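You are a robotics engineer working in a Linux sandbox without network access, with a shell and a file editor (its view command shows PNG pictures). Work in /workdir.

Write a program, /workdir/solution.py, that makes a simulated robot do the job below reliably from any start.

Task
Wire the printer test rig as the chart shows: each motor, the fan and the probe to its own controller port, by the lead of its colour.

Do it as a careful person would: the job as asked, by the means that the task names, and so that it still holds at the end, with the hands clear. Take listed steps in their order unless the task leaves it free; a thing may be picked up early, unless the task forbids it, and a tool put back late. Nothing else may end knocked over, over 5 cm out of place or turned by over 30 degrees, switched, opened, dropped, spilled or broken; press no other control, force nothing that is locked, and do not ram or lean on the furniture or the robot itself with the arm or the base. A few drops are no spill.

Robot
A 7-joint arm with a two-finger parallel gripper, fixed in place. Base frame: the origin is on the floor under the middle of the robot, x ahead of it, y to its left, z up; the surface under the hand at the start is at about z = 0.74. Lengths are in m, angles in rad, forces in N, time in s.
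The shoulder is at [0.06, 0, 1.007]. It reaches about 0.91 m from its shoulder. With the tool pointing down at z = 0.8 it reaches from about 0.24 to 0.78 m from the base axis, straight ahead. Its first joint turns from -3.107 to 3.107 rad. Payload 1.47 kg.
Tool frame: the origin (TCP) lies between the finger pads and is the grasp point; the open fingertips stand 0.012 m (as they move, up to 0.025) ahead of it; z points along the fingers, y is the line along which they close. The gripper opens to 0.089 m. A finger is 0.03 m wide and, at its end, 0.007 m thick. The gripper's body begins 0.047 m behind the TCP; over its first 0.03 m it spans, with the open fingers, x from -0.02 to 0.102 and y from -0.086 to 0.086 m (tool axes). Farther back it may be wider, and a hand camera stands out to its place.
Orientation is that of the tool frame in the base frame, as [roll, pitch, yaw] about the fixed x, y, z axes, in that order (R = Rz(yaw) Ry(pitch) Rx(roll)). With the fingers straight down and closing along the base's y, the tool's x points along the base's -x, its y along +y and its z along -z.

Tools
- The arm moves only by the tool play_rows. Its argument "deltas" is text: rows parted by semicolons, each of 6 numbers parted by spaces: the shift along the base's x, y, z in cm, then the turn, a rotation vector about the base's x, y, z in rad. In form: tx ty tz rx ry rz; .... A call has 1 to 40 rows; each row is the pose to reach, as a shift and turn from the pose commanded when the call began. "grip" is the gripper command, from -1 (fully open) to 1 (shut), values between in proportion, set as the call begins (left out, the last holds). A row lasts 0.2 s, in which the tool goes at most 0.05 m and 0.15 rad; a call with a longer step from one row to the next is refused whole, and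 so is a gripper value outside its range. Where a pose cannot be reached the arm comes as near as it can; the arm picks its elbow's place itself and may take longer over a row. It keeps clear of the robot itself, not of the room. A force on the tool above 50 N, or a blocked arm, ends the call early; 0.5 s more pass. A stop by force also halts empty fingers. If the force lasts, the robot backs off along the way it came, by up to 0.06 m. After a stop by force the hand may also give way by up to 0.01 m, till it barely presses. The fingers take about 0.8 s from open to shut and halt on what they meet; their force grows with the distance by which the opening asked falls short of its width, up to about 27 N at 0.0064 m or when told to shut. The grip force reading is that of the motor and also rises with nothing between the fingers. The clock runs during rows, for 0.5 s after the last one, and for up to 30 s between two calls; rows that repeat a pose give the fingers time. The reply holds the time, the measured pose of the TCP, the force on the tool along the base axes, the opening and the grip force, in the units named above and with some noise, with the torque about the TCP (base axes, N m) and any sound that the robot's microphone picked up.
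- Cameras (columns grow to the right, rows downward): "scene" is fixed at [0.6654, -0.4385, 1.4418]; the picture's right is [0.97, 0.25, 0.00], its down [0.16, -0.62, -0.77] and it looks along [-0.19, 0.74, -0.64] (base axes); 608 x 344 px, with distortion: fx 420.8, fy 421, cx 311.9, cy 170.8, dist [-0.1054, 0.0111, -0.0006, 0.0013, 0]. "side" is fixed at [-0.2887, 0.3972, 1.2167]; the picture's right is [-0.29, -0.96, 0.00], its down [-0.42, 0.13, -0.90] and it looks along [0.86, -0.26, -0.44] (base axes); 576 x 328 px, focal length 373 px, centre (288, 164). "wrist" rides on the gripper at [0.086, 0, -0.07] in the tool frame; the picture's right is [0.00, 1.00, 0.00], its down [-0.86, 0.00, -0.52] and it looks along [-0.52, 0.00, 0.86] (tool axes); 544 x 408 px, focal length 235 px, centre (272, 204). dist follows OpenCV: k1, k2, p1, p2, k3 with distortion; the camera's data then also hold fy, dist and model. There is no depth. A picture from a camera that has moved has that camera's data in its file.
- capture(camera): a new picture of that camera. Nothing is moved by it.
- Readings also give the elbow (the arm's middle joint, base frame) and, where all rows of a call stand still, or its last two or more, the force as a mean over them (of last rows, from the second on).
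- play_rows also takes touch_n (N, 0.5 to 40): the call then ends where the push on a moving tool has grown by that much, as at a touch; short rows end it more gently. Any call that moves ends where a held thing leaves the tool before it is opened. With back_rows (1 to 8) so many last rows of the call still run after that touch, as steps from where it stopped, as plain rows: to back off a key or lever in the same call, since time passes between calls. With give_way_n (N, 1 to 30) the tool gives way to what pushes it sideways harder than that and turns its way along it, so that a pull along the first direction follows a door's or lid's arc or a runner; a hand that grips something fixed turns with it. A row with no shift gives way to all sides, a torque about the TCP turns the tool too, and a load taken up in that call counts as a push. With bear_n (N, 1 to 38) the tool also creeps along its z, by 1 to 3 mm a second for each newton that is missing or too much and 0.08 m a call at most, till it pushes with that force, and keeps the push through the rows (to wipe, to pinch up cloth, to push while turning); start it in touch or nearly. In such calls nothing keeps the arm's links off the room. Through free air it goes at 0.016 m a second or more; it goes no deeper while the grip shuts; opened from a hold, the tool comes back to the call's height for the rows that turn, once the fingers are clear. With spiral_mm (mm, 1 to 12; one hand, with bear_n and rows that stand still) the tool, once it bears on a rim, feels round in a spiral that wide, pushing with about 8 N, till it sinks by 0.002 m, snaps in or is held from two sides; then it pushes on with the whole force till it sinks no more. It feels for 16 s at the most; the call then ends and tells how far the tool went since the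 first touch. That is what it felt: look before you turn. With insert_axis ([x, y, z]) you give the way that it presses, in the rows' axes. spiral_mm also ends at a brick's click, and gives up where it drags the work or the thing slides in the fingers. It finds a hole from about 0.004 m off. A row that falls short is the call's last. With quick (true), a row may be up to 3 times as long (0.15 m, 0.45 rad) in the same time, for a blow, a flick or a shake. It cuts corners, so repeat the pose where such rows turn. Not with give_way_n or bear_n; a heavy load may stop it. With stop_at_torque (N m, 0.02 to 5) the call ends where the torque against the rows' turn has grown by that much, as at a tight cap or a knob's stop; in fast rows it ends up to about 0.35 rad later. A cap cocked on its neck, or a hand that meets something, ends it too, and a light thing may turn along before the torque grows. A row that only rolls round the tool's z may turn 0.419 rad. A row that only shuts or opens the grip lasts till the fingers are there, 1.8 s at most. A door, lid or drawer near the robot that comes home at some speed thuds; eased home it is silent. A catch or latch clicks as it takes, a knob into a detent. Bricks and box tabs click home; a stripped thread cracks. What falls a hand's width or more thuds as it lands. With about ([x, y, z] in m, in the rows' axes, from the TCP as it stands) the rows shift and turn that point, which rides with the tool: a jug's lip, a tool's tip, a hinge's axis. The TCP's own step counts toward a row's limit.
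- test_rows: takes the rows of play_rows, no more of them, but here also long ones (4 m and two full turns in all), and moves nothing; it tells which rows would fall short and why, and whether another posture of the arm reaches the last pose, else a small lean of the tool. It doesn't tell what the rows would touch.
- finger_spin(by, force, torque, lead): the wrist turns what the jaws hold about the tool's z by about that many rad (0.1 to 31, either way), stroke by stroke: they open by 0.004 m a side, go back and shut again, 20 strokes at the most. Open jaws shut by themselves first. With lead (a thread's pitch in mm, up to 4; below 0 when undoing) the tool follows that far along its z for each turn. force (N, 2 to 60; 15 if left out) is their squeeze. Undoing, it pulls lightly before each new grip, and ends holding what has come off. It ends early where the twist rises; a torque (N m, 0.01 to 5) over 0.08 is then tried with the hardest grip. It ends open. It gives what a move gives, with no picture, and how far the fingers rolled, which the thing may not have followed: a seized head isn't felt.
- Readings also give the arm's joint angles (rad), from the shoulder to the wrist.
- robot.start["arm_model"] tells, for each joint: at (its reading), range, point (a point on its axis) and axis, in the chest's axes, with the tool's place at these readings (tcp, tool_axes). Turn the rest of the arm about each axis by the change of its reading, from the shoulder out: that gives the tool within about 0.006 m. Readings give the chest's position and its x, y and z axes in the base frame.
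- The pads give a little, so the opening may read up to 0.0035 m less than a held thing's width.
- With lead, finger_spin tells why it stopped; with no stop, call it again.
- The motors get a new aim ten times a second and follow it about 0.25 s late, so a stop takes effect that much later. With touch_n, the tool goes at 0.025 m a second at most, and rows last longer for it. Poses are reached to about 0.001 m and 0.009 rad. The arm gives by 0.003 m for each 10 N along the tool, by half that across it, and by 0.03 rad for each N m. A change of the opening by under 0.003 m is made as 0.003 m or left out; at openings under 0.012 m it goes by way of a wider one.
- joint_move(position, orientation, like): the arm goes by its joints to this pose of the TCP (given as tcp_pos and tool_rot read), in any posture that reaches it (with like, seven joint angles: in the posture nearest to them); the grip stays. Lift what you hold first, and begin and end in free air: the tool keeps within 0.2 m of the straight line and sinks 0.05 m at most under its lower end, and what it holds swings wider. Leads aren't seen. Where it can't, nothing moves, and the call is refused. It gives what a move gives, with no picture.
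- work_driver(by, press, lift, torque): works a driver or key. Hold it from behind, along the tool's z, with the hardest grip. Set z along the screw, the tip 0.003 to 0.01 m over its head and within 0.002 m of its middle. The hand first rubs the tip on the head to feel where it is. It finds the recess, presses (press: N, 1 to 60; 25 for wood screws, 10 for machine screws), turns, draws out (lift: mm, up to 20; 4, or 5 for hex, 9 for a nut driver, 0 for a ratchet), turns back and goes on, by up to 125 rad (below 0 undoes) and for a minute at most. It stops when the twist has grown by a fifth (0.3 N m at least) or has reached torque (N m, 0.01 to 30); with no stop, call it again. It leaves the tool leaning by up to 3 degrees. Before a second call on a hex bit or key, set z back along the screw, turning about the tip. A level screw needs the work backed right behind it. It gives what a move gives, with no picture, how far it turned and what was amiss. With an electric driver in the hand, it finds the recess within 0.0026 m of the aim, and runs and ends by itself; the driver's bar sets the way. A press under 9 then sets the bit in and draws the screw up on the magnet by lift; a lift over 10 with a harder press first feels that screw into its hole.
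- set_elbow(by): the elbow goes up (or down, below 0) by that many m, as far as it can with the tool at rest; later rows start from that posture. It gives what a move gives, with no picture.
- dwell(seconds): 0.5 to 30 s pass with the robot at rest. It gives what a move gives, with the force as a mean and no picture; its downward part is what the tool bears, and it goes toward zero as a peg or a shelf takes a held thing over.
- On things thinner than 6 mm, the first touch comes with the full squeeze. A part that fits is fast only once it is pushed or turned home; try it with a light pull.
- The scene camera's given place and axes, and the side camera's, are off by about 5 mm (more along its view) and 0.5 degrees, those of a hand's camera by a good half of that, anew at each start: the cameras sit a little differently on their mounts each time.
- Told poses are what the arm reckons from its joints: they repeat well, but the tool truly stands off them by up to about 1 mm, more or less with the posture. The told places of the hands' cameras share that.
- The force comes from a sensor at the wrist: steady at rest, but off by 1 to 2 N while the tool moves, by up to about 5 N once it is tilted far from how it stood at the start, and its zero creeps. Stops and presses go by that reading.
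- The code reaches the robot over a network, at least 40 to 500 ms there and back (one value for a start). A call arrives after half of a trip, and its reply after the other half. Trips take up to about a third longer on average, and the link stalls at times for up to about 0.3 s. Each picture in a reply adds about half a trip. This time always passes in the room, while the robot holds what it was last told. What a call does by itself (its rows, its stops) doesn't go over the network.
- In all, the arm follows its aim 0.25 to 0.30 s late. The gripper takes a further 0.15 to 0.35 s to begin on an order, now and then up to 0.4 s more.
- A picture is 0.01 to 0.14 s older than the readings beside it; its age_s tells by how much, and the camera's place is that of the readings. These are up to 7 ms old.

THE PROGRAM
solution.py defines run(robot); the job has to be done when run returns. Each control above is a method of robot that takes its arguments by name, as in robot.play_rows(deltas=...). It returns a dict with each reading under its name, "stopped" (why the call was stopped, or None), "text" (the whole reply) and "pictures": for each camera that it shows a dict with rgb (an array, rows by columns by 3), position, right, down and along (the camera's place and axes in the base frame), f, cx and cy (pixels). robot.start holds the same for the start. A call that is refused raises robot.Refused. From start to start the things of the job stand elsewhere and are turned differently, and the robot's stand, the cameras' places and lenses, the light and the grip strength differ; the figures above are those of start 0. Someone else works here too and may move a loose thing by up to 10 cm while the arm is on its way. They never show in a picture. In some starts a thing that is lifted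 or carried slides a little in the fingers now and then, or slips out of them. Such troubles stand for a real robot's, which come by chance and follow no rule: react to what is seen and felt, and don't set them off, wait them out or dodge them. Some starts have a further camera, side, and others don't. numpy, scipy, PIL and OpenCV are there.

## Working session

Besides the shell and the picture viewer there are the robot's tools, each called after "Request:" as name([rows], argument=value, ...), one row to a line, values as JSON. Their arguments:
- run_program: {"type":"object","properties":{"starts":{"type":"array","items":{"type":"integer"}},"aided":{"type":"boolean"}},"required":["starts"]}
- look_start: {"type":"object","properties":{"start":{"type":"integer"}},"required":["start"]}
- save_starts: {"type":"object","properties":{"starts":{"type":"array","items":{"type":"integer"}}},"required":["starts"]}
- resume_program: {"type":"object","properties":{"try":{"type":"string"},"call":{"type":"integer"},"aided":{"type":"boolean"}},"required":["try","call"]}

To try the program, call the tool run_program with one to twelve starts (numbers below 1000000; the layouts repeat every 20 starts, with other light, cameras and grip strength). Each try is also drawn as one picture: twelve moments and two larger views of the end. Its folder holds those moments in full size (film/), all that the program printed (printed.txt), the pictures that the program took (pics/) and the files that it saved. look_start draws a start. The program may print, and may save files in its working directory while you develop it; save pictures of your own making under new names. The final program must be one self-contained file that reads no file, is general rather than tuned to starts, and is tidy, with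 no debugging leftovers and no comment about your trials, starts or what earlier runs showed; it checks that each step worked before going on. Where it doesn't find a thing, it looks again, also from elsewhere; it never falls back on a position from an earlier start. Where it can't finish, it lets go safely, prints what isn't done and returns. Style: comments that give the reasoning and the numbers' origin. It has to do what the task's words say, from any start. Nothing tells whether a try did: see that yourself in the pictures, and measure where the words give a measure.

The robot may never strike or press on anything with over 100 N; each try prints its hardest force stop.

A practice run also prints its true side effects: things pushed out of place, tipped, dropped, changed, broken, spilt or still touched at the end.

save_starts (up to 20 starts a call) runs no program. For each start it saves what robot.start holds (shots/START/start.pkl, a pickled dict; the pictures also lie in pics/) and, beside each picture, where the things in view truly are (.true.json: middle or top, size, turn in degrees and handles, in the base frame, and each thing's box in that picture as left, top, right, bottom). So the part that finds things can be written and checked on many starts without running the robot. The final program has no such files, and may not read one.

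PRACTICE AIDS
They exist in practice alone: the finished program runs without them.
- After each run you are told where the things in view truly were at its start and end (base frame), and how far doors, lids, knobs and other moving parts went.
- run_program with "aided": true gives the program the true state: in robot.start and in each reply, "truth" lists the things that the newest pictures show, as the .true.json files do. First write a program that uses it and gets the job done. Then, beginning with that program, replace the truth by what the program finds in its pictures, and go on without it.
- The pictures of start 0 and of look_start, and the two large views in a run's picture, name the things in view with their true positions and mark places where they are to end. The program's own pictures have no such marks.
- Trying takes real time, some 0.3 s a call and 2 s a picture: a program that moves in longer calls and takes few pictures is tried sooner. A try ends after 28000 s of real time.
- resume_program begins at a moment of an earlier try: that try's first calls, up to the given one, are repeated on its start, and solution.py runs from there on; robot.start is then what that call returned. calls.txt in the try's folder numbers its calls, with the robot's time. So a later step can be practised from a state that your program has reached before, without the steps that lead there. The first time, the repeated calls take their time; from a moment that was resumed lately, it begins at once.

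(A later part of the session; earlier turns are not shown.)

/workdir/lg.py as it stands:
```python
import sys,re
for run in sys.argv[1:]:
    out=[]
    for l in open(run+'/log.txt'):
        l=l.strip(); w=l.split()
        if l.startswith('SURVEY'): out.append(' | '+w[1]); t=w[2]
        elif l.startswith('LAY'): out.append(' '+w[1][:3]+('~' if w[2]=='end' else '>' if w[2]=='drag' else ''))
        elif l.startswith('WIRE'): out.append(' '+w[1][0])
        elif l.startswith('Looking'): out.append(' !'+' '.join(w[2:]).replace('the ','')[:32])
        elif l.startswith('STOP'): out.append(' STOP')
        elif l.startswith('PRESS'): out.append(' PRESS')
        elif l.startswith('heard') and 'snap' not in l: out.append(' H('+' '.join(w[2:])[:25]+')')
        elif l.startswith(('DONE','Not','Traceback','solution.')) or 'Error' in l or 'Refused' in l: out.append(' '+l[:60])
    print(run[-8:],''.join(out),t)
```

Request:
run_program(starts=[107,110,112,113,114,115,116,117,118,119,130,122])

```text
start 107: the program ran to its end; ended at 1508 s after 723 calls; force stops 0; side effects: none; picture: runs/021_start107/film.png
truly, at the start (base frame, m): red lead middle [0.472, -0.114, 0.747]; red plug middle [0.588, -0.072, 0.746], turned -80.0 degrees; red plug middle [0.596, -0.12, 0.746], turned -80.0 degrees; green lead middle [0.283, -0.011, 0.741]; green plug middle [0.404, 0.023, 0.746], turned -85.0 degrees; green plug middle [0.407, -0.025, 0.746], turned -85.0 degrees; blue lead middle [0.415, -0.316, 0.744]; blue plug middle [0.526, -0.256, 0.746], turned -72.0 degrees; blue plug middle [0.539, -0.303, 0.746], turned -74.0 degrees; yellow lead middle [0.374, -0.123, 0.743]; yellow plug middle [0.496, -0.149, 0.746], turned -113.0 degrees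; yellow plug middle [0.477, -0.194, 0.746], turned -113.0 degrees; black lead middle [0.478, -0.432, 0.743]; black plug middle [0.601, -0.408, 0.746], turned -95.0 degrees; black plug middle [0.597, -0.456, 0.746], turned -95.0 degrees; white lead middle [0.403, -0.349, 0.744]
truly, at the end (base frame, m): red lead middle [0.503, -0.041, 0.753]; red plug middle [0.613, 0.07, 0.766], turned -88.0 degrees; red plug middle [0.612, -0.154, 0.766], turned -92.0 degrees; green lead middle [0.498, -0.099, 0.751]; green plug middle [0.613, -0.005, 0.766], turned -89.0 degrees; green plug middle [0.613, -0.189, 0.766], turned -91.0 degrees; blue lead middle [0.494, -0.152, 0.754]; blue plug middle [0.613, -0.08, 0.766], turned -91.0 degrees; blue plug middle [0.613, -0.223, 0.766], turned -90.0 degrees; yellow lead middle [0.495, -0.328, 0.752]; yellow plug middle [0.613, -0.257, 0.766], turned -89.0 degrees; yellow plug middle [0.613, -0.4, 0.766], turned -91.0 degrees; black lead middle [0.498, -0.388, 0.752]; black plug middle [0.611, -0.291, 0.766], turned -89.0 degrees; black plug middle [0.611, -0.475, 0.766], turned -91.0 degrees; white lead middle [0.503, -0.437, 0.755]

start 110: the program ran to its end; ended at 1112 s after 596 calls; force stops 0; side effects: none; picture: runs/021_start110/film.png
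truly, at the start (base frame, m): red lead middle [0.292, 0.466, 0.743]; red plug middle [0.403, 0.523, 0.746], turned -74.0 degrees; red plug middle [0.416, 0.477, 0.746], turned -74.0 degrees; green lead middle [0.35, 0.369, 0.743]; green plug middle [0.454, 0.44, 0.746], turned -67.0 degrees; green plug middle [0.473, 0.395, 0.746], turned -67.0 degrees; blue lead middle [0.637, 0.077, 0.744]; blue plug middle [0.68, 0.188, 0.746], turned -26.0 degrees; blue plug middle [0.723, 0.167, 0.746], turned -26.0 degrees; yellow lead middle [0.537, 0.158, 0.743]; yellow plug middle [0.568, 0.28, 0.746], turned -24.0 degrees; yellow plug middle [0.611, 0.257, 0.746], turned -26.0 degrees; black lead middle [0.573, 0.015, 0.743]; black plug middle [0.677, 0.082, 0.746], turned -68.0 degrees; black plug middle [0.695, 0.037, 0.746], turned -69.0 degrees; white lead middle [0.521, 0.081, 0.744]
truly, at the end (base frame, m): red lead middle [0.39, 0.393, 0.752]; red plug middle [0.384, 0.554, 0.766], turned -43.0 degrees; red plug middle [0.543, 0.394, 0.766], turned -46.0 degrees; green lead middle [0.421, 0.354, 0.753]; green plug middle [0.437, 0.501, 0.766], turned -45.0 degrees; green plug middle [0.567, 0.371, 0.766], turned -46.0 degrees; blue lead middle [0.454, 0.32, 0.752]; blue plug middle [0.49, 0.447, 0.766], turned -45.0 degrees; blue plug middle [0.591, 0.347, 0.766], turned -45.0 degrees; yellow lead middle [0.581, 0.189, 0.754]; yellow plug middle [0.615, 0.322, 0.766], turned -45.0 degrees; yellow plug middle [0.717, 0.221, 0.766], turned -45.0 degrees; black lead middle [0.625, 0.151, 0.751]; black plug middle [0.638, 0.297, 0.766], turned -44.0 degrees; black plug middle [0.768, 0.167, 0.766], turned -45.0 degrees; white lead middle [0.665, 0.117, 0.754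]

start 112: the program ran to its end; ended at 1945 s after 1066 calls; force stops 0; side effects: none; picture: runs/021_start112/film.png
truly, at the start (base frame, m): red lead middle [0.326, 0.084, 0.743]; red plug middle [0.445, 0.122, 0.746], turned -84.0 degrees; red plug middle [0.45, 0.074, 0.746], turned -84.0 degrees; green lead middle [0.311, 0.178, 0.743]; green plug middle [0.43, 0.216, 0.746], turned -83.0 degrees; green plug middle [0.436, 0.169, 0.746], turned -83.0 degrees; blue lead middle [0.324, -0.182, 0.745]; blue plug middle [0.412, -0.093, 0.746], turned -55.0 degrees; blue plug middle [0.439, -0.132, 0.746], turned -54.0 degrees; yellow lead middle [0.422, -0.152, 0.746]; yellow plug middle [0.532, -0.079, 0.746], turned -67.0 degrees; yellow plug middle [0.535, -0.126, 0.746], turned -62.0 degrees; black lead middle [0.397, -0.281, 0.743]; black plug middle [0.508, -0.335, 0.746], turned -127.0 degrees; black plug middle [0.479, -0.374, 0.746], turned -127.0 degrees; white lead middle [0.414, -0.186, 0.744]
truly, at the end (base frame, m): red lead middle [0.454, 0.106, 0.752]; red plug middle [0.563, 0.22, 0.766], turned -89.0 degrees; red plug middle [0.563, -0.005, 0.766], turned -92.0 degrees; green lead middle [0.491, 0.014, 0.764]; green plug middle [0.563, 0.145, 0.766], turned -89.0 degrees; green plug middle [0.563, -0.039, 0.766], turned -91.0 degrees; blue lead middle [0.445, 0.0, 0.753]; blue plug middle [0.563, 0.07, 0.766], turned -90.0 degrees; blue plug middle [0.563, -0.073, 0.766], turned -90.0 degrees; yellow lead middle [0.446, -0.177, 0.759]; yellow plug middle [0.563, -0.25, 0.766], turned 90.0 degrees; yellow plug middle [0.563, -0.107, 0.766], turned 90.0 degrees; black lead middle [0.448, -0.232, 0.751];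 black plug middle [0.561, -0.141, 0.766], turned -89.0 degrees; black plug middle [0.56, -0.325, 0.766], turned -91.0 degrees; white lead middle [0.454, -0.288, 0.757]

start 113: the program ran to its end; ended at 1285 s after 677 calls; force stops 0; side effects: none; picture: runs/021_start113/film.png
truly, at the start (base frame, m): red lead middle [0.446, -0.021, 0.743]; red plug middle [0.566, -0.054, 0.746], turned -116.0 degrees; red plug middle [0.545, -0.097, 0.746], turned -116.0 degrees; green lead middle [0.379, 0.084, 0.743]; green plug middle [0.499, 0.048, 0.746], turned -118.0 degrees; green plug middle [0.477, 0.006, 0.746], turned -118.0 degrees; blue lead middle [0.43, -0.335, 0.743]; blue plug middle [0.549, -0.325, 0.746], turned -89.0 degrees; blue plug middle [0.549, -0.373, 0.746], turned -88.0 degrees; yellow lead middle [0.36, -0.194, 0.743]; yellow plug middle [0.485, -0.193, 0.746], turned -101.0 degrees; yellow plug middle [0.477, -0.24, 0.746], turned -101.0 degrees; black lead middle [0.469, -0.455, 0.743]; black plug middle [0.591, -0.473, 0.746], turned -110.0 degrees; black plug middle [0.575, -0.518, 0.746], turned -110.0 degrees; white lead middle [0.371, -0.33, 0.743]
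truly, at the end (base frame, m): red lead middle [0.504, -0.043, 0.752]; red plug middle [0.613, 0.07, 0.766], turned -88.0 degrees; red plug middle [0.613, -0.155, 0.766], turned -91.0 degrees; green lead middle [0.501, -0.106, 0.755]; green plug middle [0.613, -0.005, 0.766], turned -89.0 degrees; green plug middle [0.613, -0.189, 0.766], turned -90.0 degrees; blue lead middle [0.495, -0.143, 0.753]; blue plug middle [0.613, -0.08, 0.766], turned -89.0 degrees; blue plug middle [0.612, -0.223, 0.766], turned -91.0 degrees; yellow lead middle [0.495, -0.33, 0.753]; yellow plug middle [0.613, -0.257, 0.766], turned -90.0 degrees; yellow plug middle [0.613, -0.4, 0.766], turned -90.0 degrees; black lead middle [0.499, -0.379, 0.754]; black plug middle [0.611, -0.291, 0.766], turned -89.0 degrees; black plug middle [0.611, -0.475, 0.766], turned -91.0 degrees; white lead middle [0.504, -0.438, 0.754]

start 114: the program ran to its end; ended at 3928 s after 2267 calls; force stops 0; side effects: none; picture: runs/021_start114/film.png
truly, at the start (base frame, m): red lead middle [0.161, 0.465, 0.743]; red plug middle [0.107, 0.577, 0.746], turned 15.0 degrees; red plug middle [0.153, 0.589, 0.746], turned 15.0 degrees; green lead middle [-0.043, 0.437, 0.743]; green plug middle [-0.005, 0.557, 0.746], turned -29.0 degrees; green plug middle [0.037, 0.533, 0.746], turned -29.0 degrees; blue lead middle [0.322, 0.365, 0.743]; blue plug middle [0.284, 0.484, 0.746], turned 7.0 degrees; blue plug middle [0.332, 0.49, 0.746], turned 7.0 degrees; yellow lead middle [0.245, 0.439, 0.743]; yellow plug middle [0.226, 0.561, 0.746], turned 2.0 degrees; yellow plug middle [0.274, 0.562, 0.746], turned 2.0 degrees; black lead middle [0.408, 0.474, 0.745]; black plug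 middle [0.463, 0.585, 0.746], turned -38.0 degrees; black plug middle [0.501, 0.555, 0.746], turned -35.0 degrees; white lead middle [0.395, 0.458, 0.743]
truly, at the end (base frame, m): red lead middle [0.035, 0.504, 0.753]; red plug middle [-0.07, 0.612, 0.766], turned 3.0 degrees; red plug middle [0.154, 0.613, 0.766], turned -2.0 degrees; green lead middle [0.1, 0.471, 0.77]; green plug middle [0.005, 0.613, 0.766], turned 0.0 degrees; green plug middle [0.204, 0.538, 0.748], turned 0.0 degrees; blue lead middle [0.162, 0.511, 0.754]; blue plug middle [0.222, 0.613, 0.766], turned -2.0 degrees; blue plug middle [0.08, 0.613, 0.766], turned 2.0 degrees; yellow lead middle [0.322, 0.495, 0.75]; yellow plug middle [0.257, 0.613, 0.766], turned 1.0 degrees; yellow plug middle [0.399, 0.613, 0.766], turned -2.0 degrees; black lead middle [0.381, 0.498, 0.754]; black plug middle [0.291, 0.611, 0.766], turned 1.0 degrees; black plug middle [0.475, 0.611, 0.767], turned 0.0 degrees; white lead middle [0.439, 0.505, 0.752]

start 115: the program ran to its end; ended at 1185 s after 607 calls; force stops 0; side effects: none; picture: runs/021_start115/film.png
truly, at the start (base frame, m): red lead middle [0.405, 0.296, 0.743]; red plug middle [0.486, 0.391, 0.746], turned -52.0 degrees; red plug middle [0.516, 0.354, 0.746], turned -52.0 degrees; green lead middle [0.315, 0.404, 0.743]; green plug middle [0.386, 0.508, 0.746], turned -45.0 degrees; green plug middle [0.42, 0.474, 0.746], turned -45.0 degrees; blue lead middle [0.534, 0.173, 0.744]; blue plug middle [0.625, 0.259, 0.746], turned -58.0 degrees; blue plug middle [0.65, 0.218, 0.746], turned -58.0 degrees; yellow lead middle [0.494, 0.172, 0.743]; yellow plug middle [0.524, 0.293, 0.746], turned -24.0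 degrees; yellow plug middle [0.567, 0.273, 0.746], turned -26.0 degrees; black lead middle [0.536, -0.069, 0.741]; black plug middle [0.607, 0.031, 0.746], turned -47.0 degrees; black plug middle [0.64, -0.004, 0.746], turned -47.0 degrees; white lead middle [0.587, 0.084, 0.743]
truly, at the end (base frame, m): red lead middle [0.423, 0.361, 0.752]; red plug middle [0.42, 0.518, 0.766], turned -44.0 degrees; red plug middle [0.579, 0.359, 0.766], turned -46.0 degrees; green lead middle [0.457, 0.318, 0.752]; green plug middle [0.473, 0.465, 0.766], turned -44.0 degrees; green plug middle [0.603, 0.335, 0.766], turned -46.0 degrees; blue lead middle [0.493, 0.276, 0.753]; blue plug middle [0.526, 0.412, 0.766], turned -44.0 degrees; blue plug middle [0.627, 0.311, 0.766], turned -44.0 degrees; yellow lead middle [0.618, 0.155, 0.759]; yellow plug middle [0.651, 0.287, 0.766], turned -44.0 degrees; yellow plug middle [0.751, 0.185, 0.766], turned -46.0 degrees; black lead middle [0.659, 0.116, 0.753]; black plug middle [0.673, 0.261, 0.766], turned -45.0 degrees; black plug middle [0.803, 0.131, 0.766], turned -46.0 degrees; white lead middle [0.701, 0.081, 0.751]

start 116: the program ran to its end; ended at 1587 s after 700 calls; force stops 0; side effects: none; picture: runs/021_start116/film.png
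truly, at the start (base frame, m): red lead middle [0.228, 0.49, 0.743]; red plug middle [0.341, 0.545, 0.746], turned -75.0 degrees; red plug middle [0.353, 0.499, 0.746], turned -75.0 degrees; green lead middle [0.136, 0.538, 0.743]; green plug middle [0.22, 0.631, 0.746], turned -53.0 degrees; green plug middle [0.249, 0.593, 0.746], turned -53.0 degrees; blue lead middle [0.431, 0.358, 0.744]; blue plug middle [0.475, 0.462, 0.746], turned -41.0 degrees; blue plug middle [0.523, 0.456, 0.746], turned -40.0 degrees; yellow lead middle [0.395, 0.407, 0.743]; yellow plug middle [0.402, 0.532, 0.746], turned -16.0 degrees; yellow plug middle [0.446, 0.521, 0.746], turned -15.0 degrees; black lead middle [0.541, 0.136, 0.743]; black plug middle [0.645, 0.202, 0.746], turned -69.0 degrees; black plug middle [0.662, 0.157, 0.746], turned -69.0 degrees; white lead middle [0.474, 0.244, 0.743]
truly, at the end (base frame, m): red lead middle [0.315, 0.539, 0.751]; red plug middle [0.313, 0.695, 0.766], turned -43.0 degrees; red plug middle [0.472, 0.536, 0.766], turned -47.0 degrees; green lead middle [0.349, 0.497, 0.752]; green plug middle [0.367, 0.642, 0.766], turned -43.0 degrees; green plug middle [0.496, 0.512, 0.766], turned -47.0 degrees; blue lead middle [0.384, 0.456, 0.753]; blue plug middle [0.419, 0.588, 0.766], turned -43.0 degrees; blue plug middle [0.52, 0.488, 0.766], turned -46.0 degrees; yellow lead middle [0.51, 0.331, 0.753]; yellow plug middle [0.545, 0.464, 0.766], turned -45.0 degrees; yellow plug middle [0.646, 0.363, 0.766], turned -46.0 degrees; black lead middle [0.552, 0.294, 0.752]; black plug middle [0.567, 0.438, 0.766], turned -44.0 degrees; black plug middle [0.697, 0.309, 0.766], turned -46.0 degrees; white lead middle [0.595, 0.259, 0.751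]

start 117: the program ran to its end; ended at 1374 s after 603 calls; force stops 0; side effects: none; picture: runs/021_start117/film.png
truly, at the start (base frame, m): red lead middle [0.336, -0.119, 0.743]; red plug middle [0.46, -0.098, 0.746], turned -92.0 degrees; red plug middle [0.458, -0.146, 0.746], turned -92.0 degrees; green lead middle [0.475, -0.043, 0.743]; green plug middle [0.578, 0.025, 0.746], turned -65.0 degrees; green plug middle [0.598, -0.019, 0.746], turned -65.0 degrees; blue lead middle [0.466, -0.361, 0.743]; blue plug middle [0.592, -0.365, 0.746], turned -103.0 degrees; blue plug middle [0.581, -0.412, 0.746], turned -103.0 degrees; yellow lead middle [0.386, -0.24, 0.743]; yellow plug middle [0.505, -0.202, 0.746], turned -84.0 degrees; yellow plug middle [0.51, -0.25, 0.746], turned -84.0 degrees; black lead middle [0.381, -0.609, 0.744]; black plug middle [0.49, -0.552, 0.746], turned -71.0 degrees; black plug middle [0.504, -0.594, 0.746], turned -70.0 degrees; white lead middle [0.473, -0.568, 0.743]
truly, at the end (base frame, m): red lead middle [0.504, -0.092, 0.754]; red plug middle [0.613, 0.02, 0.766], turned -89.0 degrees; red plug middle [0.613, -0.205, 0.766], turned -90.0 degrees; green lead middle [0.498, -0.146, 0.752]; green plug middle [0.612, -0.056, 0.766], turned -88.0 degrees; green plug middle [0.613, -0.239, 0.766], turned -91.0 degrees; blue lead middle [0.494, -0.203, 0.752]; blue plug middle [0.613, -0.13, 0.766], turned -89.0 degrees; blue plug middle [0.612, -0.273, 0.766], turned -91.0 degrees; yellow lead middle [0.494, -0.376, 0.753]; yellow plug middle [0.613, -0.307, 0.766], turned -89.0 degrees; yellow plug middle [0.613, -0.45, 0.766], turned -92.0 degrees; black lead middle [0.498, -0.433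, 0.751]; black plug middle [0.612, -0.341, 0.766], turned -89.0 degrees; black plug middle [0.611, -0.525, 0.766], turned -91.0 degrees; white lead middle [0.504, -0.487, 0.753]

start 118: the program ran to its end; ended at 1321 s after 714 calls; force stops 0; side effects: none; picture: runs/021_start118/film.png
truly, at the start (base frame, m): red lead middle [0.346, 0.277, 0.745]; red plug middle [0.417, 0.379, 0.746], turned -49.0 degrees; red plug middle [0.452, 0.345, 0.746], turned -46.0 degrees; green lead middle [0.305, 0.365, 0.743]; green plug middle [0.352, 0.484, 0.746], turned -30.0 degrees; green plug middle [0.385, 0.455, 0.746], turned -32.0 degrees; blue lead middle [0.476, 0.2, 0.743]; blue plug middle [0.565, 0.288, 0.746], turned -56.0 degrees; blue plug middle [0.592, 0.248, 0.746], turned -56.0 degrees; yellow lead middle [0.372, 0.341, 0.743]; yellow plug middle [0.461, 0.424, 0.746], turned -57.0 degrees; yellow plug middle [0.492, 0.387, 0.746], turned -59.0 degrees; black lead middle [0.54, -0.063, 0.741]; black plug middle [0.614, 0.035, 0.746], turned -48.0 degrees; black plug middle [0.646, -0.001, 0.746], turned -48.0 degrees; white lead middle [0.573, 0.152, 0.743]
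truly, at the end (base frame, m): red lead middle [0.387, 0.395, 0.756]; red plug middle [0.543, 0.394, 0.766], turned 134.0 degrees; red plug middle [0.384, 0.553, 0.766], turned 137.0 degrees; green lead middle [0.422, 0.354, 0.753]; green plug middle [0.437, 0.501, 0.766], turned -45.0 degrees; green plug middle [0.568, 0.37, 0.766], turned -44.0 degrees; blue lead middle [0.457, 0.313, 0.752]; blue plug middle [0.491, 0.448, 0.766], turned -45.0 degrees; blue plug middle [0.591, 0.347, 0.766], turned -46.0 degrees; yellow lead middle [0.577, 0.194, 0.753]; yellow plug middle [0.616, 0.322, 0.766], turned -44.0 degrees; yellow plug middle [0.716, 0.222, 0.766], turned -46.0 degrees; black lead middle [0.626, 0.15, 0.751]; black plug middle [0.638, 0.297, 0.766], turned -45.0 degrees; black plug middle [0.768, 0.167, 0.766], turned -46.0 degrees; white lead middle [0.666, 0.117, 0.751]

start 119: the program ran to its end; ended at 1316 s after 654 calls; force stops 0; side effects: none; picture: runs/021_start119/film.png
truly, at the start (base frame, m): red lead middle [0.274, 0.31, 0.744]; red plug middle [0.368, 0.403, 0.746], turned -48.0 degrees; red plug middle [0.384, 0.353, 0.746], turned -53.0 degrees; green lead middle [0.305, 0.381, 0.743]; green plug middle [0.362, 0.481, 0.746], turned -26.0 degrees; green plug middle [0.405, 0.46, 0.746], turned -26.0 degrees; blue lead middle [0.551, 0.189, 0.743]; blue plug middle [0.62, 0.294, 0.746], turned -45.0 degrees; blue plug middle [0.655, 0.26, 0.746], turned -45.0 degrees; yellow lead middle [0.363, 0.241, 0.743]; yellow plug middle [0.468, 0.304, 0.746], turned -71.0 degrees; yellow plug middle [0.489, 0.261, 0.746], turned -74.0 degrees; black lead middle [0.637, 0.002, 0.744]; black plug middle [0.732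, 0.081, 0.746], turned -61.0 degrees; black plug middle [0.755, 0.038, 0.746], turned -62.0 degrees; white lead middle [0.667, 0.08, 0.743]
truly, at the end (base frame, m): red lead middle [0.387, 0.396, 0.752]; red plug middle [0.384, 0.553, 0.766], turned -43.0 degrees; red plug middle [0.543, 0.395, 0.766], turned -46.0 degrees; green lead middle [0.409, 0.373, 0.755]; green plug middle [0.437, 0.501, 0.766], turned -45.0 degrees; green plug middle [0.567, 0.37, 0.766], turned -45.0 degrees; blue lead middle [0.458, 0.313, 0.751]; blue plug middle [0.491, 0.448, 0.766], turned -44.0 degrees; blue plug middle [0.591, 0.347, 0.766], turned -47.0 degrees; yellow lead middle [0.584, 0.186, 0.751]; yellow plug middle [0.615, 0.322, 0.766], turned -45.0 degrees; yellow plug middle [0.717, 0.221, 0.766], turned -45.0 degrees; black lead middle [0.624, 0.156, 0.759]; black plug middle [0.768, 0.167, 0.765], turned 134.0 degrees; black plug middle [0.638, 0.297, 0.767], turned 135.0 degrees; white lead middle [0.666, 0.117, 0.753]

start 130: the program ran to its end; ended at 1482 s after 641 calls; force stops 0; side effects: none; picture: runs/021_start130/film.png
truly, at the start (base frame, m): red lead middle [0.292, 0.466, 0.743]; red plug middle [0.403, 0.523, 0.746], turned -74.0 degrees; red plug middle [0.416, 0.477, 0.746], turned -74.0 degrees; green lead middle [0.35, 0.369, 0.743]; green plug middle [0.454, 0.44, 0.746], turned -67.0 degrees; green plug middle [0.473, 0.395, 0.746], turned -67.0 degrees; blue lead middle [0.637, 0.077, 0.744]; blue plug middle [0.68, 0.188, 0.746], turned -26.0 degrees; blue plug middle [0.723, 0.167, 0.746], turned -26.0 degrees; yellow lead middle [0.537, 0.158, 0.743]; yellow plug middle [0.568, 0.28, 0.746], turned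 -24.0 degrees; yellow plug middle [0.611, 0.257, 0.746], turned -26.0 degrees; black lead middle [0.573, 0.015, 0.743]; black plug middle [0.677, 0.082, 0.746], turned -68.0 degrees; black plug middle [0.695, 0.037, 0.746], turned -69.0 degrees; white lead middle [0.521, 0.081, 0.744]
truly, at the end (base frame, m): red lead middle [0.388, 0.396, 0.751]; red plug middle [0.384, 0.554, 0.766], turned -44.0 degrees; red plug middle [0.543, 0.395, 0.766], turned -46.0 degrees; green lead middle [0.419, 0.356, 0.752]; green plug middle [0.437, 0.501, 0.766], turned -44.0 degrees; green plug middle [0.567, 0.371, 0.766], turned -46.0 degrees; blue lead middle [0.453, 0.32, 0.752]; blue plug middle [0.49, 0.448, 0.766], turned -45.0 degrees; blue plug middle [0.591, 0.347, 0.766], turned -45.0 degrees; yellow lead middle [0.581, 0.189, 0.751]; yellow plug middle [0.616, 0.322, 0.766], turned -43.0 degrees; yellow plug middle [0.716, 0.221, 0.766], turned -47.0 degrees; black lead middle [0.623, 0.152, 0.755]; black plug middle [0.638, 0.297, 0.766], turned -45.0 degrees; black plug middle [0.768, 0.167, 0.767], turned -46.0 degrees; white lead middle [0.664, 0.118, 0.752]

start 122: the program ran to its end; ended at 1784 s after 880 calls; force stops 0; side effects: none; picture: runs/021_start122/film.png
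truly, at the start (base frame, m): red lead middle [0.339, -0.13, 0.743]; red plug middle [0.463, -0.116, 0.746], turned -95.0 degrees; red plug middle [0.459, -0.164, 0.746], turned -95.0 degrees; green lead middle [0.284, -0.098, 0.744]; green plug middle [0.388, -0.029, 0.746], turned -68.0 degrees; green plug middle [0.407, -0.073, 0.746], turned -67.0 degrees; blue lead middle [0.379, -0.404, 0.743]; blue plug middle [0.48, -0.338, 0.746], turned -61.0 degrees; blue plug middle [0.504, -0.38, 0.746], turned -61.0 degrees; yellow lead middle [0.5, -0.161, 0.743]; yellow plug middle [0.594, -0.084, 0.746], turned -97.0 degrees; yellow plug middle [0.587, -0.131, 0.746], turned -97.0 degrees; black lead middle [0.484, -0.654, 0.743]; black plug middle [0.572, -0.567, 0.746], turned -56.0 degrees; black plug middle [0.598, -0.607, 0.746], turned -56.0 degrees; white lead middle [0.338, -0.483, 0.743]
truly, at the end (base frame, m): red lead middle [0.503, -0.092, 0.753]; red plug middle [0.613, 0.02, 0.766], turned -89.0 degrees; red plug middle [0.613, -0.204, 0.766], turned -92.0 degrees; green lead middle [0.498, -0.147, 0.752]; green plug middle [0.613, -0.055, 0.766], turned -89.0 degrees; green plug middle [0.613, -0.239, 0.766], turned -92.0 degrees; blue lead middle [0.495, -0.193, 0.754]; blue plug middle [0.613, -0.13, 0.766], turned -90.0 degrees; blue plug middle [0.613, -0.273, 0.766], turned -91.0 degrees; yellow lead middle [0.529, -0.429, 0.756]; yellow plug middle [0.613, -0.307, 0.766], turned -89.0 degrees; yellow plug middle [0.613, -0.45, 0.766], turned -90.0 degrees; black lead middle [0.5, -0.444, 0.756]; black plug middle [0.611, -0.341, 0.766], turned -90.0 degrees; black plug middle [0.612, -0.525, 0.766], turned -90.0 degrees; white lead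 middle [0.504, -0.489, 0.751]
```

```bash
cd /workdir && python3 lg.py runs/021*; grep -v "^  cable\|heard" runs/021_start114/log.txt | sed -n '/SURVEY 6 /,/SURVEY 13 /p' | cut -c1-150
```

```text
start107  | 0 bla d p | 1 red d p | 2 gre !a plug does not lie free. | 3 gre d p | 4 yel p d | 5 blu> | 6 blu p d | 7 whi !lead has slipped out of fingers. | 8 whi d p | 9 DONE 1504
start110  | 0 red d p | 1 gre p d | 2 blu p d | 3 bla d p | 4 whi d p | 5 yel p d | 6 DONE 1109
start112  | 0 gre d PRESS p | 1 red d p | 2 blu d p | 3 bla d p | 4 yel> | 5 whi p d | 6 yel !fingers did not get cable alone. | 7 yel !fingers did not get cable alone. | 8 yel !fingers did not get cable alone. | 9 yel> | 10 yel !a plug is not to be seen. | 11 yel !no posture lifts lead. | 12 yel !no posture lifts lead. | 13 yel !no posture lifts lead. | 14 yel !no posture lifts lead. | 15 yel !no posture lifts lead. | 16 yel p d !fingers landed on something. | 17 yel~ d | 18 DONE 1941
start113  | 0 red p d | 1 bla d p !fingers landed on something. | 2 bla~ p | 3 gre !a plug does not lie free. | 4 whi d p | 5 blu d p | 6 yel d p | 7 gre p d | 8 DONE 1282
start114  | 0 red p d !no posture carries plug to its s | 1 red~ d | 2 blu !lead has slipped out of fingers. | 3 yel p d | 4 gre !lead is caught. | 5 gre !fingers did not get cable alone. | 6 blu p d | 7 whi d p !fingers landed on something. | 8 whi~ p | 9 bla p d | 10 gre !fingers did not get cable alone. | 11 gre> | 12 gre !no posture lifts lead. | 13 gre !lead is caught. | 14 gre !lead is caught. | 15 gre !no posture lifts lead. | 16 gre !no posture lifts lead. | 17 gre !no posture lifts lead. | 18 gre !no posture lifts lead. | 19 gre !no posture lifts lead. | 20 gre> | 21 gre !fingers did not get cable alone. | 22 gre p !fingers did not get plug alone.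 | 23 gre p !fingers landed on something. | 24 gre d !fingers did not get plug alone. | 25 gre d !fingers did not get plug alone. | 26 gre> | 27 gre d p !fingers did not get plug alone. | 28 gre~ p !fingers landed on something. | 29 gre~ p !fingers landed on something. | 30 gre~ p PRESS !plug has fallen out of its socke | 31 gre~ !lead is caught. | 32 PRESS STOP | 33 gre~ !lead is caught. | 34 PRESS STOP | 35 gre~ !lead is caught. | 36 PRESS STOP | 37 gre~ !lead is caught. | 38 PRESS STOP | 39 gre~ p !fingers landed on something. Not done: the green lead is not home in the Y port. DONE 3862
start115  | 0 whi d p | 1 red p d | 2 gre d p | 3 bla d p | 4 yel p d | 5 blu p d | 6 DONE 1181
start116  | 0 whi p d | 1 bla p d | 2 red d p | 3 gre d p | 4 blu p d !lead is caught. | 5 PRESS | 6 blu~ d | 7 yel p d | 8 DONE 1582
start117  | 0 gre d p PRESS | 1 blu p d | 2 bla p d | 3 whi d p | 4 red d p | 5 yel p d | 6 DONE 1369
start118  | 0 whi d p | 1 bla d p | 2 blu p d | 3 gre p !a plug does not lie free. | 4 gre~ d | 5 red d p | 6 yel !a plug does not lie free. | 7 yel p d | 8 DONE 1317
start119  | 0 blu p d | 1 yel p d | 2 whi p d | 3 bla !a plug is not to be seen. | 4 bla> !fingers did not get cable alone. | 5 red p d | 6 gre p d | 7 bla d p | 8 DONE 1312
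start122  | 0 yel d !fingers landed on something. | 1 whi d p | 2 gre p d | 3 red d p | 4 blu p d | 5 yel p d !no posture carries plug to its s | 6 yel~ d | 7 bla> | 8 bla p d !lead is caught. | 9 PRESS | 10 bla~ d PRESS | 11 DONE 1779
start130  | 0 red d p | 1 gre p d | 2 yel p d | 3 whi d p | 4 blu p d | 5 bla p PRESS d | 6 DONE 1477
SURVEY 6 744 call 404 *0.9 *0.9 0.0 0.0 0.0 0.0 *1.0 *0.9 0.0 0.0 0.0 0.0
LAY blue bend 108 [-0.227  0.168] -133 -> [-0.33  0.07] 0 0.259 cost 0.57
WIRE port call 430 [-0.251  0.152] 109
  insert True -2.8
WIRE device call 453 [-0.213  0.16 ] -158
  insert True 1.3
SURVEY 7 944 call 502 *0.9 *0.8 0.0 0.0 *0.9 *0.7 *1.0 *0.9 0.0 0.0 0.0 0.0
LAY white bend 84 [-0.245 -0.167] 7 -> [-0.36 -0.28] 0 0.223 cost 0.61
WIRE device call 522 [-0.182 -0.341] 92
  push from -5.3 38
  pushed to -0.1
  insert True -0.1
WIRE port call 553 [-0.157 -0.22 ] 120
Looking again: the fingers landed on something.
SURVEY 8 1091 call 584 *0.9 *0.9 0.0 0.0 *0.9 *0.9 *1.0 *0.9 0.0 0.0 0.0 *0.9
LAY white end 10 [-0.199 -0.261] 40 -> [-0.155 -0.085] 0 0.089 cost 0.13
WIRE port call 602 [-0.099 -0.08 ] 125
  push from -8.2 38
  pushed to 2.3
  insert True 2.3
SURVEY 9 1226 call 659 *0.9 *0.9 0.0 0.0 *0.9 *0.9 *1.0 *1.0 0.0 0.0 *0.9 *0.9
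LAY black bend 94 [-0.258 -0.176] -13 -> [-0.305 -0.13 ] 0 0.223 cost 0.44
WIRE port call 681 [-0.134 -0.068] 81
  push from -2.7 38
  pushed to -1.7
  insert True -1.7
WIRE device call 710 [-0.122 -0.211] 59
  insert True -0.7
SURVEY 10 1410 call 749 *0.9 *0.9 0.0 0.0 *0.9 *0.9 *1.0 *1.0 *0.9 *0.9 *0.9 *0.9
LAY green bend 67 [-0.165  0.536] 7 -> [-0.33  0.17] 0 0.223 cost 0.65
Looking again: the fingers did not get the cable alone.
SURVEY 11 1456 call 785 *0.9 *0.9 0.0 0.0 *0.9 *0.9 *1.0 *1.0 *0.9 *0.9 *0.9 *0.9
LAY green drag 0 [-0.207  0.385] -94 -> [-0.207  0.245] -94 0.0 cost 0.80
SURVEY 12 1514 call 822 *0.9 *0.9 0.0 0.0 *1.0 *0.9 *1.0 *1.0 *0.9 *0.9 *1.0 *0.9
LAY green bend 73 [-0.191  0.382] -23 -> [-0.325  0.175] 0 0.241 cost 0.63
Looking again: no posture lifts the lead.
SURVEY 13 1570 call 862 *0.9 *0.9 0.0 0.0 *0.9 *0.7 *1.0 *1.0 *0.9 *0.9 *0.9 *0.7
```

```bash
cd /workdir && grep -v "^  cable\|heard" runs/021_start114/log.txt | sed -n '/SURVEY 1 /,/SURVEY 6 /p;/SURVEY 13 /,$p' | grep -v "^SURVEY" | cut -c1-110 | tr '\n' '|' | sed 's/|LAY/\nLAY/g; s/Looking again: /!/g' | cut -c1-330; python3 mos2.py 021s114:2,3,4,5,6,10,11,12,13,14,15,20,21,22,23
```

```text
LAY red end 11 [-0.182  0.168] 23 -> [-0.15  0.31] 0 0.089 cost 0.10|WIRE device call 166 [-0.099  0.317] 126|  push from -1.5 38|  pushed to -0.0|  insert True -0.0
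LAY blue bend 89 [-0.338 -0.095] 7 -> [-0.285  0.11 ] 0 0.223 cost 0.42|!the lead has slipped out of the fingers.
LAY yellow bend 87 [-0.264 -0.009] 0 -> [-0.285 -0.03 ] 0 0.223 cost 0.46|WIRE port call 269 [-0.103  0.017] 94|  push from -3.9 38|  pushed to -2.0|  insert True -2.0|WIRE device call 293 [-0.087 -0.088] 80|  push from -7.5 38|  pushed to -3.1|  insert True -3.1
LAY green bend 78 [-0.254  0.327] -31 -> [-0.325  0.18 ] -9 0.223 cost 0.47|!the lead is caught.
LAY green bend 68 [-0.144  0.527] -3 -> [-0.28   0.155] 0 0.223 cost 0.55|!the fingers did not get the cable alone.
LAY green bend 69 [-0.201  0.361] 5 -> [-0.33   0.175] 0 0.265 cost 0.76|!the lead is caught.
LAY green bend 60 [-0.205  0.324] 45 -> [-0.33  0.06] 26 0.319 cost 1.04|!the lead is caught.
LAY green bend 75 [-0.215  0.497] 17 -> [-0.27  0.13] 0 0.223 cost 1.13|!no posture lifts the lead.
LAY green bend 94 [-0.197  0.506] -11 -> [-0.275  0.13 ] 0 0.235 cost 1.22|!no posture lifts the lead.
LAY green bend 75 [-0.222  0.496] 19 -> [-0.33   0.195] -9 0.223 cost 1.45|!no posture lifts the lead.
LAY green bend 128 [-0.216  0.521] -37 -> [-0.28  0.16] -9 0.247 cost 1.61|!no posture lifts the lead.
LAY green bend 103 [-0.198  0.511] -21 -> [-0.275  0.16 ] -9 0.241 cost 1.63|!no posture lifts the lead.
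LAY green drag 0 [-0.184  0.349] -44 -> [-0.164  0.209] -44 0.0 cost 1.68
LAY green bend 66 [-0.137  0.451] -18 -> [-0.36   0.205] -9 0.259 cost 1.61|!the fingers did not get the cable alone.
LAY green bend 68 [-0.204  0.358] 7 -> [-0.335  0.095] 9 0.295 cost 1.66|WIRE port call 1238 [-0.26   0.049] 132|!the fingers did not get the plug alone.
LAY green bend 87 [-0.36   0.149] -19 -> [-0.275  0.13 ] 0 0.223 cost 1.76|WIRE port call 1317 [-0.192  0.079] 171|!the fingers landed on something.
LAY green bend 82 [-0.323  0.118] 10 -> [-0.33   0.195] -9 0.223 cost 1.85|WIRE device call 1389 [-0.225  0.231] 45|!the fingers did not get the plug alone.
LAY green bend 76 [-0.375  0.202] 0 -> [-0.275  0.1  ] 9 0.223 cost 1.95|WIRE device call 1453 [-0.049  0.046] -114|!the fingers did not get the plug alone.
LAY green drag 0 [-0.078  0.164] -114 -> [-0.218  0.204] -114 0.0 cost 1.86
LAY green bend 85 [-0.117  0.177] -125 -> [-0.345  0.12 ] 9 0.295 cost 1.86|WIRE device call 1576 [-0.266  0.177] 81|  insert True -0.2|WIRE port call 1598 [-0.238  0.093] 92|!the fingers did not get the plug alone.
LAY green end 117 [-0.266  0.09 ] -41 -> [-0.175  0.025] 0 0.089 cost 1.73|WIRE port call 1663 [-0.126  0.009] 92|!the fingers landed on something.
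LAY green end 120 [-0.175  0.023] -13 -> [-0.195  0.02 ] 0 0.089 cost 1.83|WIRE port call 1731 [-0.148  0.003] 83|!the fingers landed on something.
LAY green end 117 [-0.194  0.024] -22 -> [-0.15  0.01] 0 0.089 cost 1.94|WIRE port call 1799 [-0.112 -0.027] 62|  push from -4.6 38|  pushed to 4.3|  insert False 4.3|PRESS ('green', 'port') False call 1843|!the plug has fallen out of its socket.
LAY green end 144 [-0.075  0.048] 9 -> [-0.215  0.02 ] 0 0.083 cost 2.37|!the lead is caught.|PRESS ('green', 'device') True call 1915|  push from 2.5 43|  STOP 1942 stopped in row 2: the arm was blocked (hand on something outside); the commanded pose is now the m|  pushed to 1.8
LAY green end 133 [-0.144  0.115] -28 -> [-0.2   0.27] -34 0.185 cost 2.71|!the lead is caught.|PRESS ('green', 'device') True call 2004|  push from 2.2 43|  STOP 2031 stopped in row 2: the arm was blocked (hand on something outside); the commanded pose is now the m|  pushed to 2.0
LAY green end 145 [-0.16   0.085] 13 -> [-0.19   0.045] -9 0.119 cost 2.41|!the lead is caught.|PRESS ('green', 'device') True call 2095|  push from 2.3 43|  STOP 2122 stopped in row 2: the arm was blocked (hand on something outside); the commanded pose is now the m|  pushed to 1.9
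LAY green end 150 [-0.121  0.074] 28 -> [-0.155  0.03 ] 0 0.077 cost 2.58|!the lead is caught.|PRESS ('green', 'device') True call 2186|  push from 2.4 43|  STOP 2213 stopped in row 2: the arm was blocked (hand on something outside); the commanded pose is now the m|  pushed to 1.7
LAY green end 171 [-0.173  0.101] -10 -> [-0.185  0.055] -17 0.131 cost 2.49|WIRE port call 2256 [-0.089  0.042] 100|!the fingers landed on something.|Not done: the green lead is not home in the Y port.|DONE|
```

View /workdir/v/a.png

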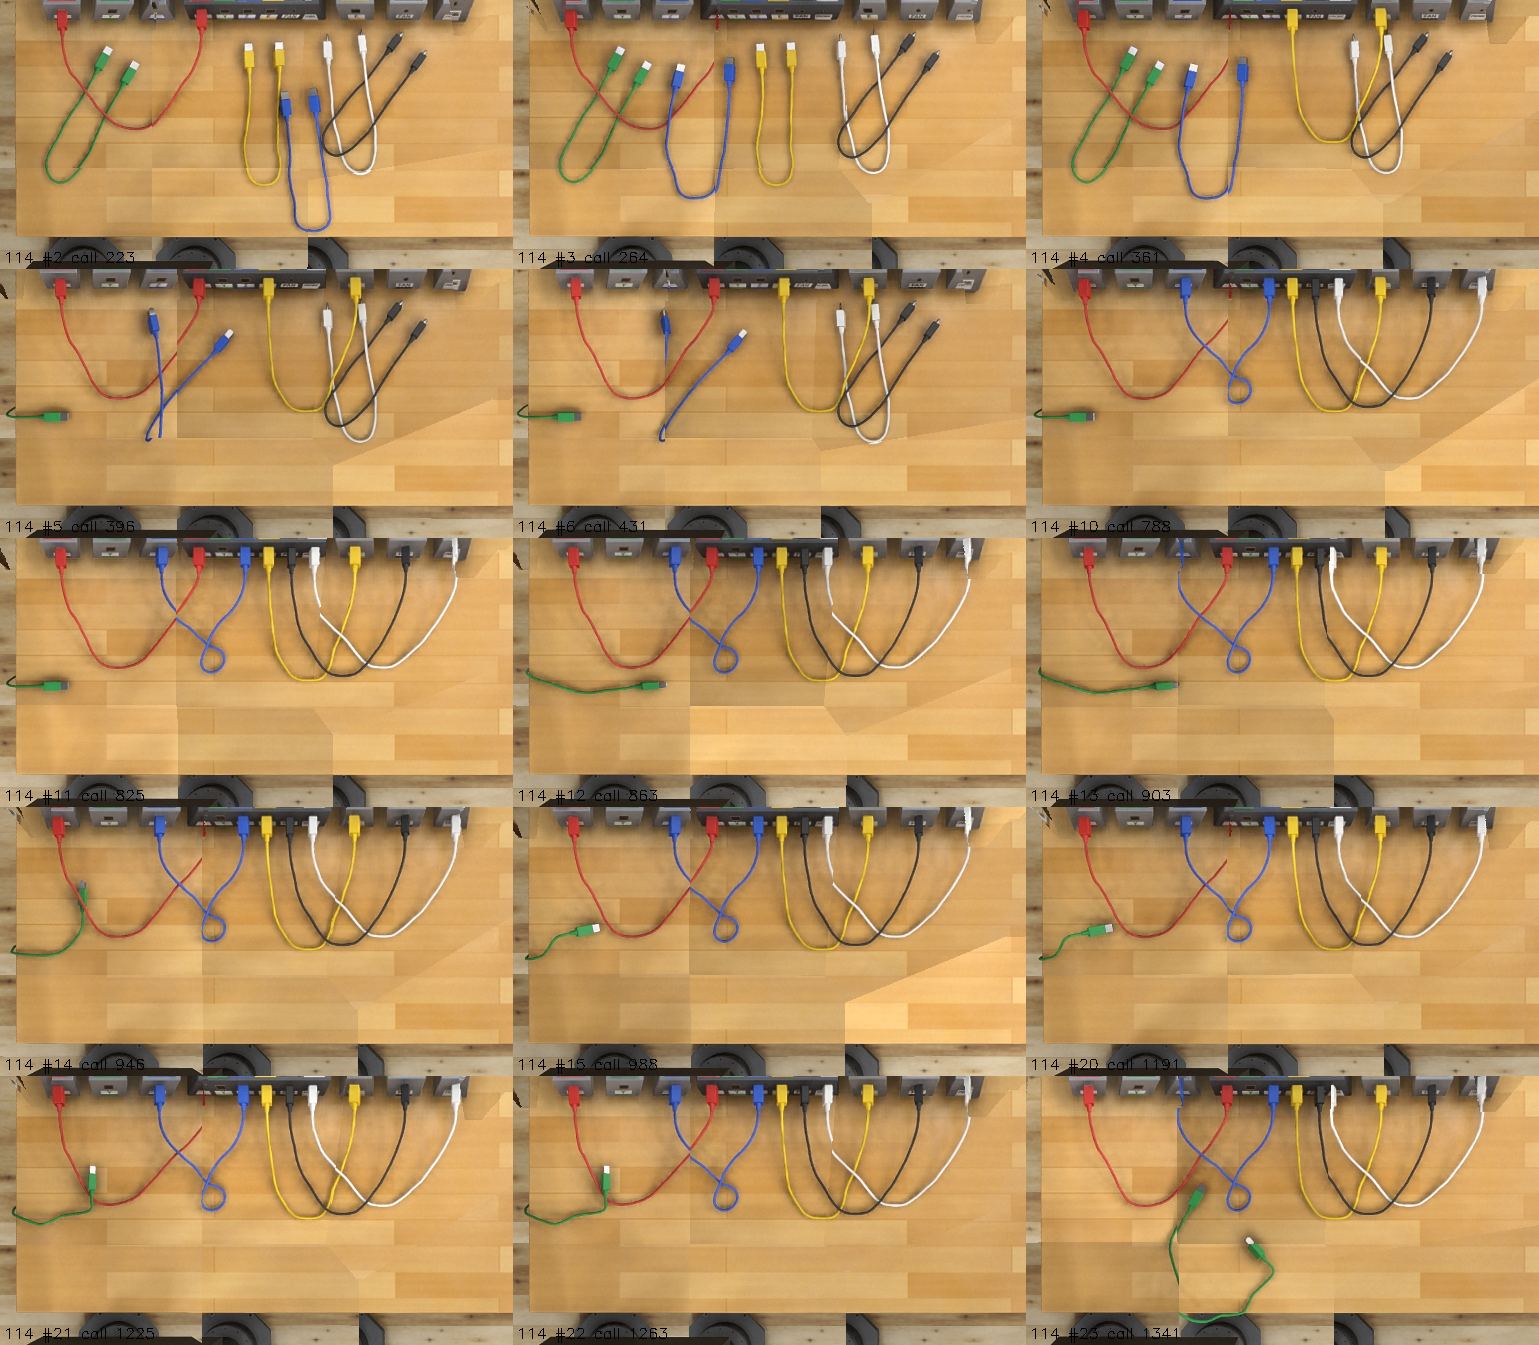

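```bash
cd /workdir && grep "^SURVEY [2345] " runs/021_start114/log.txt | cut -c1-30; f(){ sed -n "$2,$3p" runs/$1/calls.txt | awk '{printf "%s:%.1f%s ", $1,$2-p,($4=="play_rows"?"":substr($4,1,1)); p=$2}'; echo; }; f 021_start114 228 252; f 021_start114 338 362;  grep -A3 "^SURVEY 7 " runs/021_start107/log.txt | cut -c1-130; grep "heard" runs/021_start1*/log.txt | grep -v snap | head; grep -v "^  cable\|heard" runs/021_start112/log.txt | sed -n '/SURVEY 4 /,$p' | grep -v "^SURVEY" | cut -c1-110 | tr '\n' '|' | sed 's/|LAY/\nLAY/g; s/Looking again: /!/g' | cut -c1-200; python3 mos2.py 021s112:4,5,6,9,10,11,16,17 021s107:7,8 021s122:8,9
```

```text
SURVEY 2 341 call 210 *0.9 *0.
SURVEY 3 442 call 251 *0.9 *0.
SURVEY 4 621 call 337 *0.9 *0.
SURVEY 5 690 call 370 *0.9 *0.
228:408.9c 229:0.2t 230:1.3 231:2.4 232:5.9j 233:0.1t 234:3.2 235:0.1c 236:0.2t 237:2.3 238:0.1c 239:0.2t 240:1.2 241:3.3 242:5.1j 243:0.1t 244:2.4 245:0.1c 246:0.2t 247:2.0 248:0.1c 249:0.1t 250:2.1 251:0.0c 252:5.3t 
338:624.8t 339:4.8 340:1.4 341:2.3 342:1.1 343:2.2 344:1.1 345:11.6 346:10.6 347:2.0 348:1.7 349:0.1t 350:4.8 351:0.1c 352:0.2t 353:1.8 354:0.2c 355:0.1t 356:2.3 357:0.2c 358:0.1t 359:1.3 360:3.2 361:5.2j 362:0.1t 
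SURVEY 7 1233 call 591 *0.9 *0.9 *1.0 *0.9 *1.0 *0.9 *1.0 *0.9 *0.8 *0.8 0.0 0.0
LAY white bend 82 [-0.307 -0.099] -9 -> [-0.28 -0.24] 0 0.223 cost 0.43
  cable 0.0035
Looking again: the lead has slipped out of the fingers.
LAY yellow drag 0 [-0.198 -0.034] -165 -> [-0.198 -0.104] -165 0.0 cost 0.65
LAY white bend 71 [-0.239 -0.067] -28 -> [-0.29 -0.22] 0 0.229 cost 0.48|WIRE port call 486 [-0.102 -0.156] 9|  push from -3.6 38|  pushed to 1.0|  insert True 1.0|WIRE device call 516 [-0.077 -0.244]
LAY yellow bend 74 [-0.269 -0.131] 118 -> [-0.29  -0.125] 9 0.223 cost 0.62|!the fingers did not get the cable alone.
LAY yellow bend 115 [-0.292 -0.134] 76 -> [-0.285 -0.085] 0 0.241 cost 0.71|!the fingers did not get the cable alone.
LAY yellow bend 104 [-0.259 -0.149] -58 -> [-0.27  -0.115] 9 0.223 cost 0.83|!the fingers did not get the cable alone.
LAY yellow drag 0 [-0.22  -0.118] 20 -> [-0.17  -0.048] 20 0.0 cost 0.88
LAY yellow bend 107 [-0.211 -0.058] -96 -> [-0.315 -0.105] 0 0.247 cost 0.73|!a plug is not to be seen.
LAY yellow bend 72 [-0.508 -0.1  ] -67 -> [-0.265 -0.11 ] 9 0.223 cost 1.00|!no posture lifts the lead.
LAY yellow bend 80 [-0.122 -0.154] 161 -> [-0.325 -0.07 ] 0 0.229 cost 0.92|!no posture lifts the lead.
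LAY yellow bend 90 [-0.124 -0.155] 137 -> [-0.29  -0.125] 9 0.223 cost 1.02|!no posture lifts the lead.
LAY yellow bend 77 [-0.122 -0.153] 159 -> [-0.255 -0.135] 17 0.235 cost 1.19|!no posture lifts the lead.
LAY yellow bend 80 [-0.121 -0.153] 161 -> [-0.325 -0.07 ] 0 0.229 cost 1.52|!no posture lifts the lead.
LAY yellow bend 50 [-0.215 -0.164] 112 -> [-0.36  -0.065] -9 0.313 cost 1.44|WIRE port call 942 [-0.276 -0.012] 23|  insert True -1.2|WIRE device call 964 [-0.199 -0.135] 5|!the fingers landed on some
LAY yellow end 1 [-0.228 -0.092] -63 -> [-0.155 -0.16 ] 0 0.089 cost 1.02|WIRE device call 1019 [-0.088 -0.152] -10|  push from -6.1 38|  pushed to 1.0|  insert True 1.0|All six leads are wired: twelv
```

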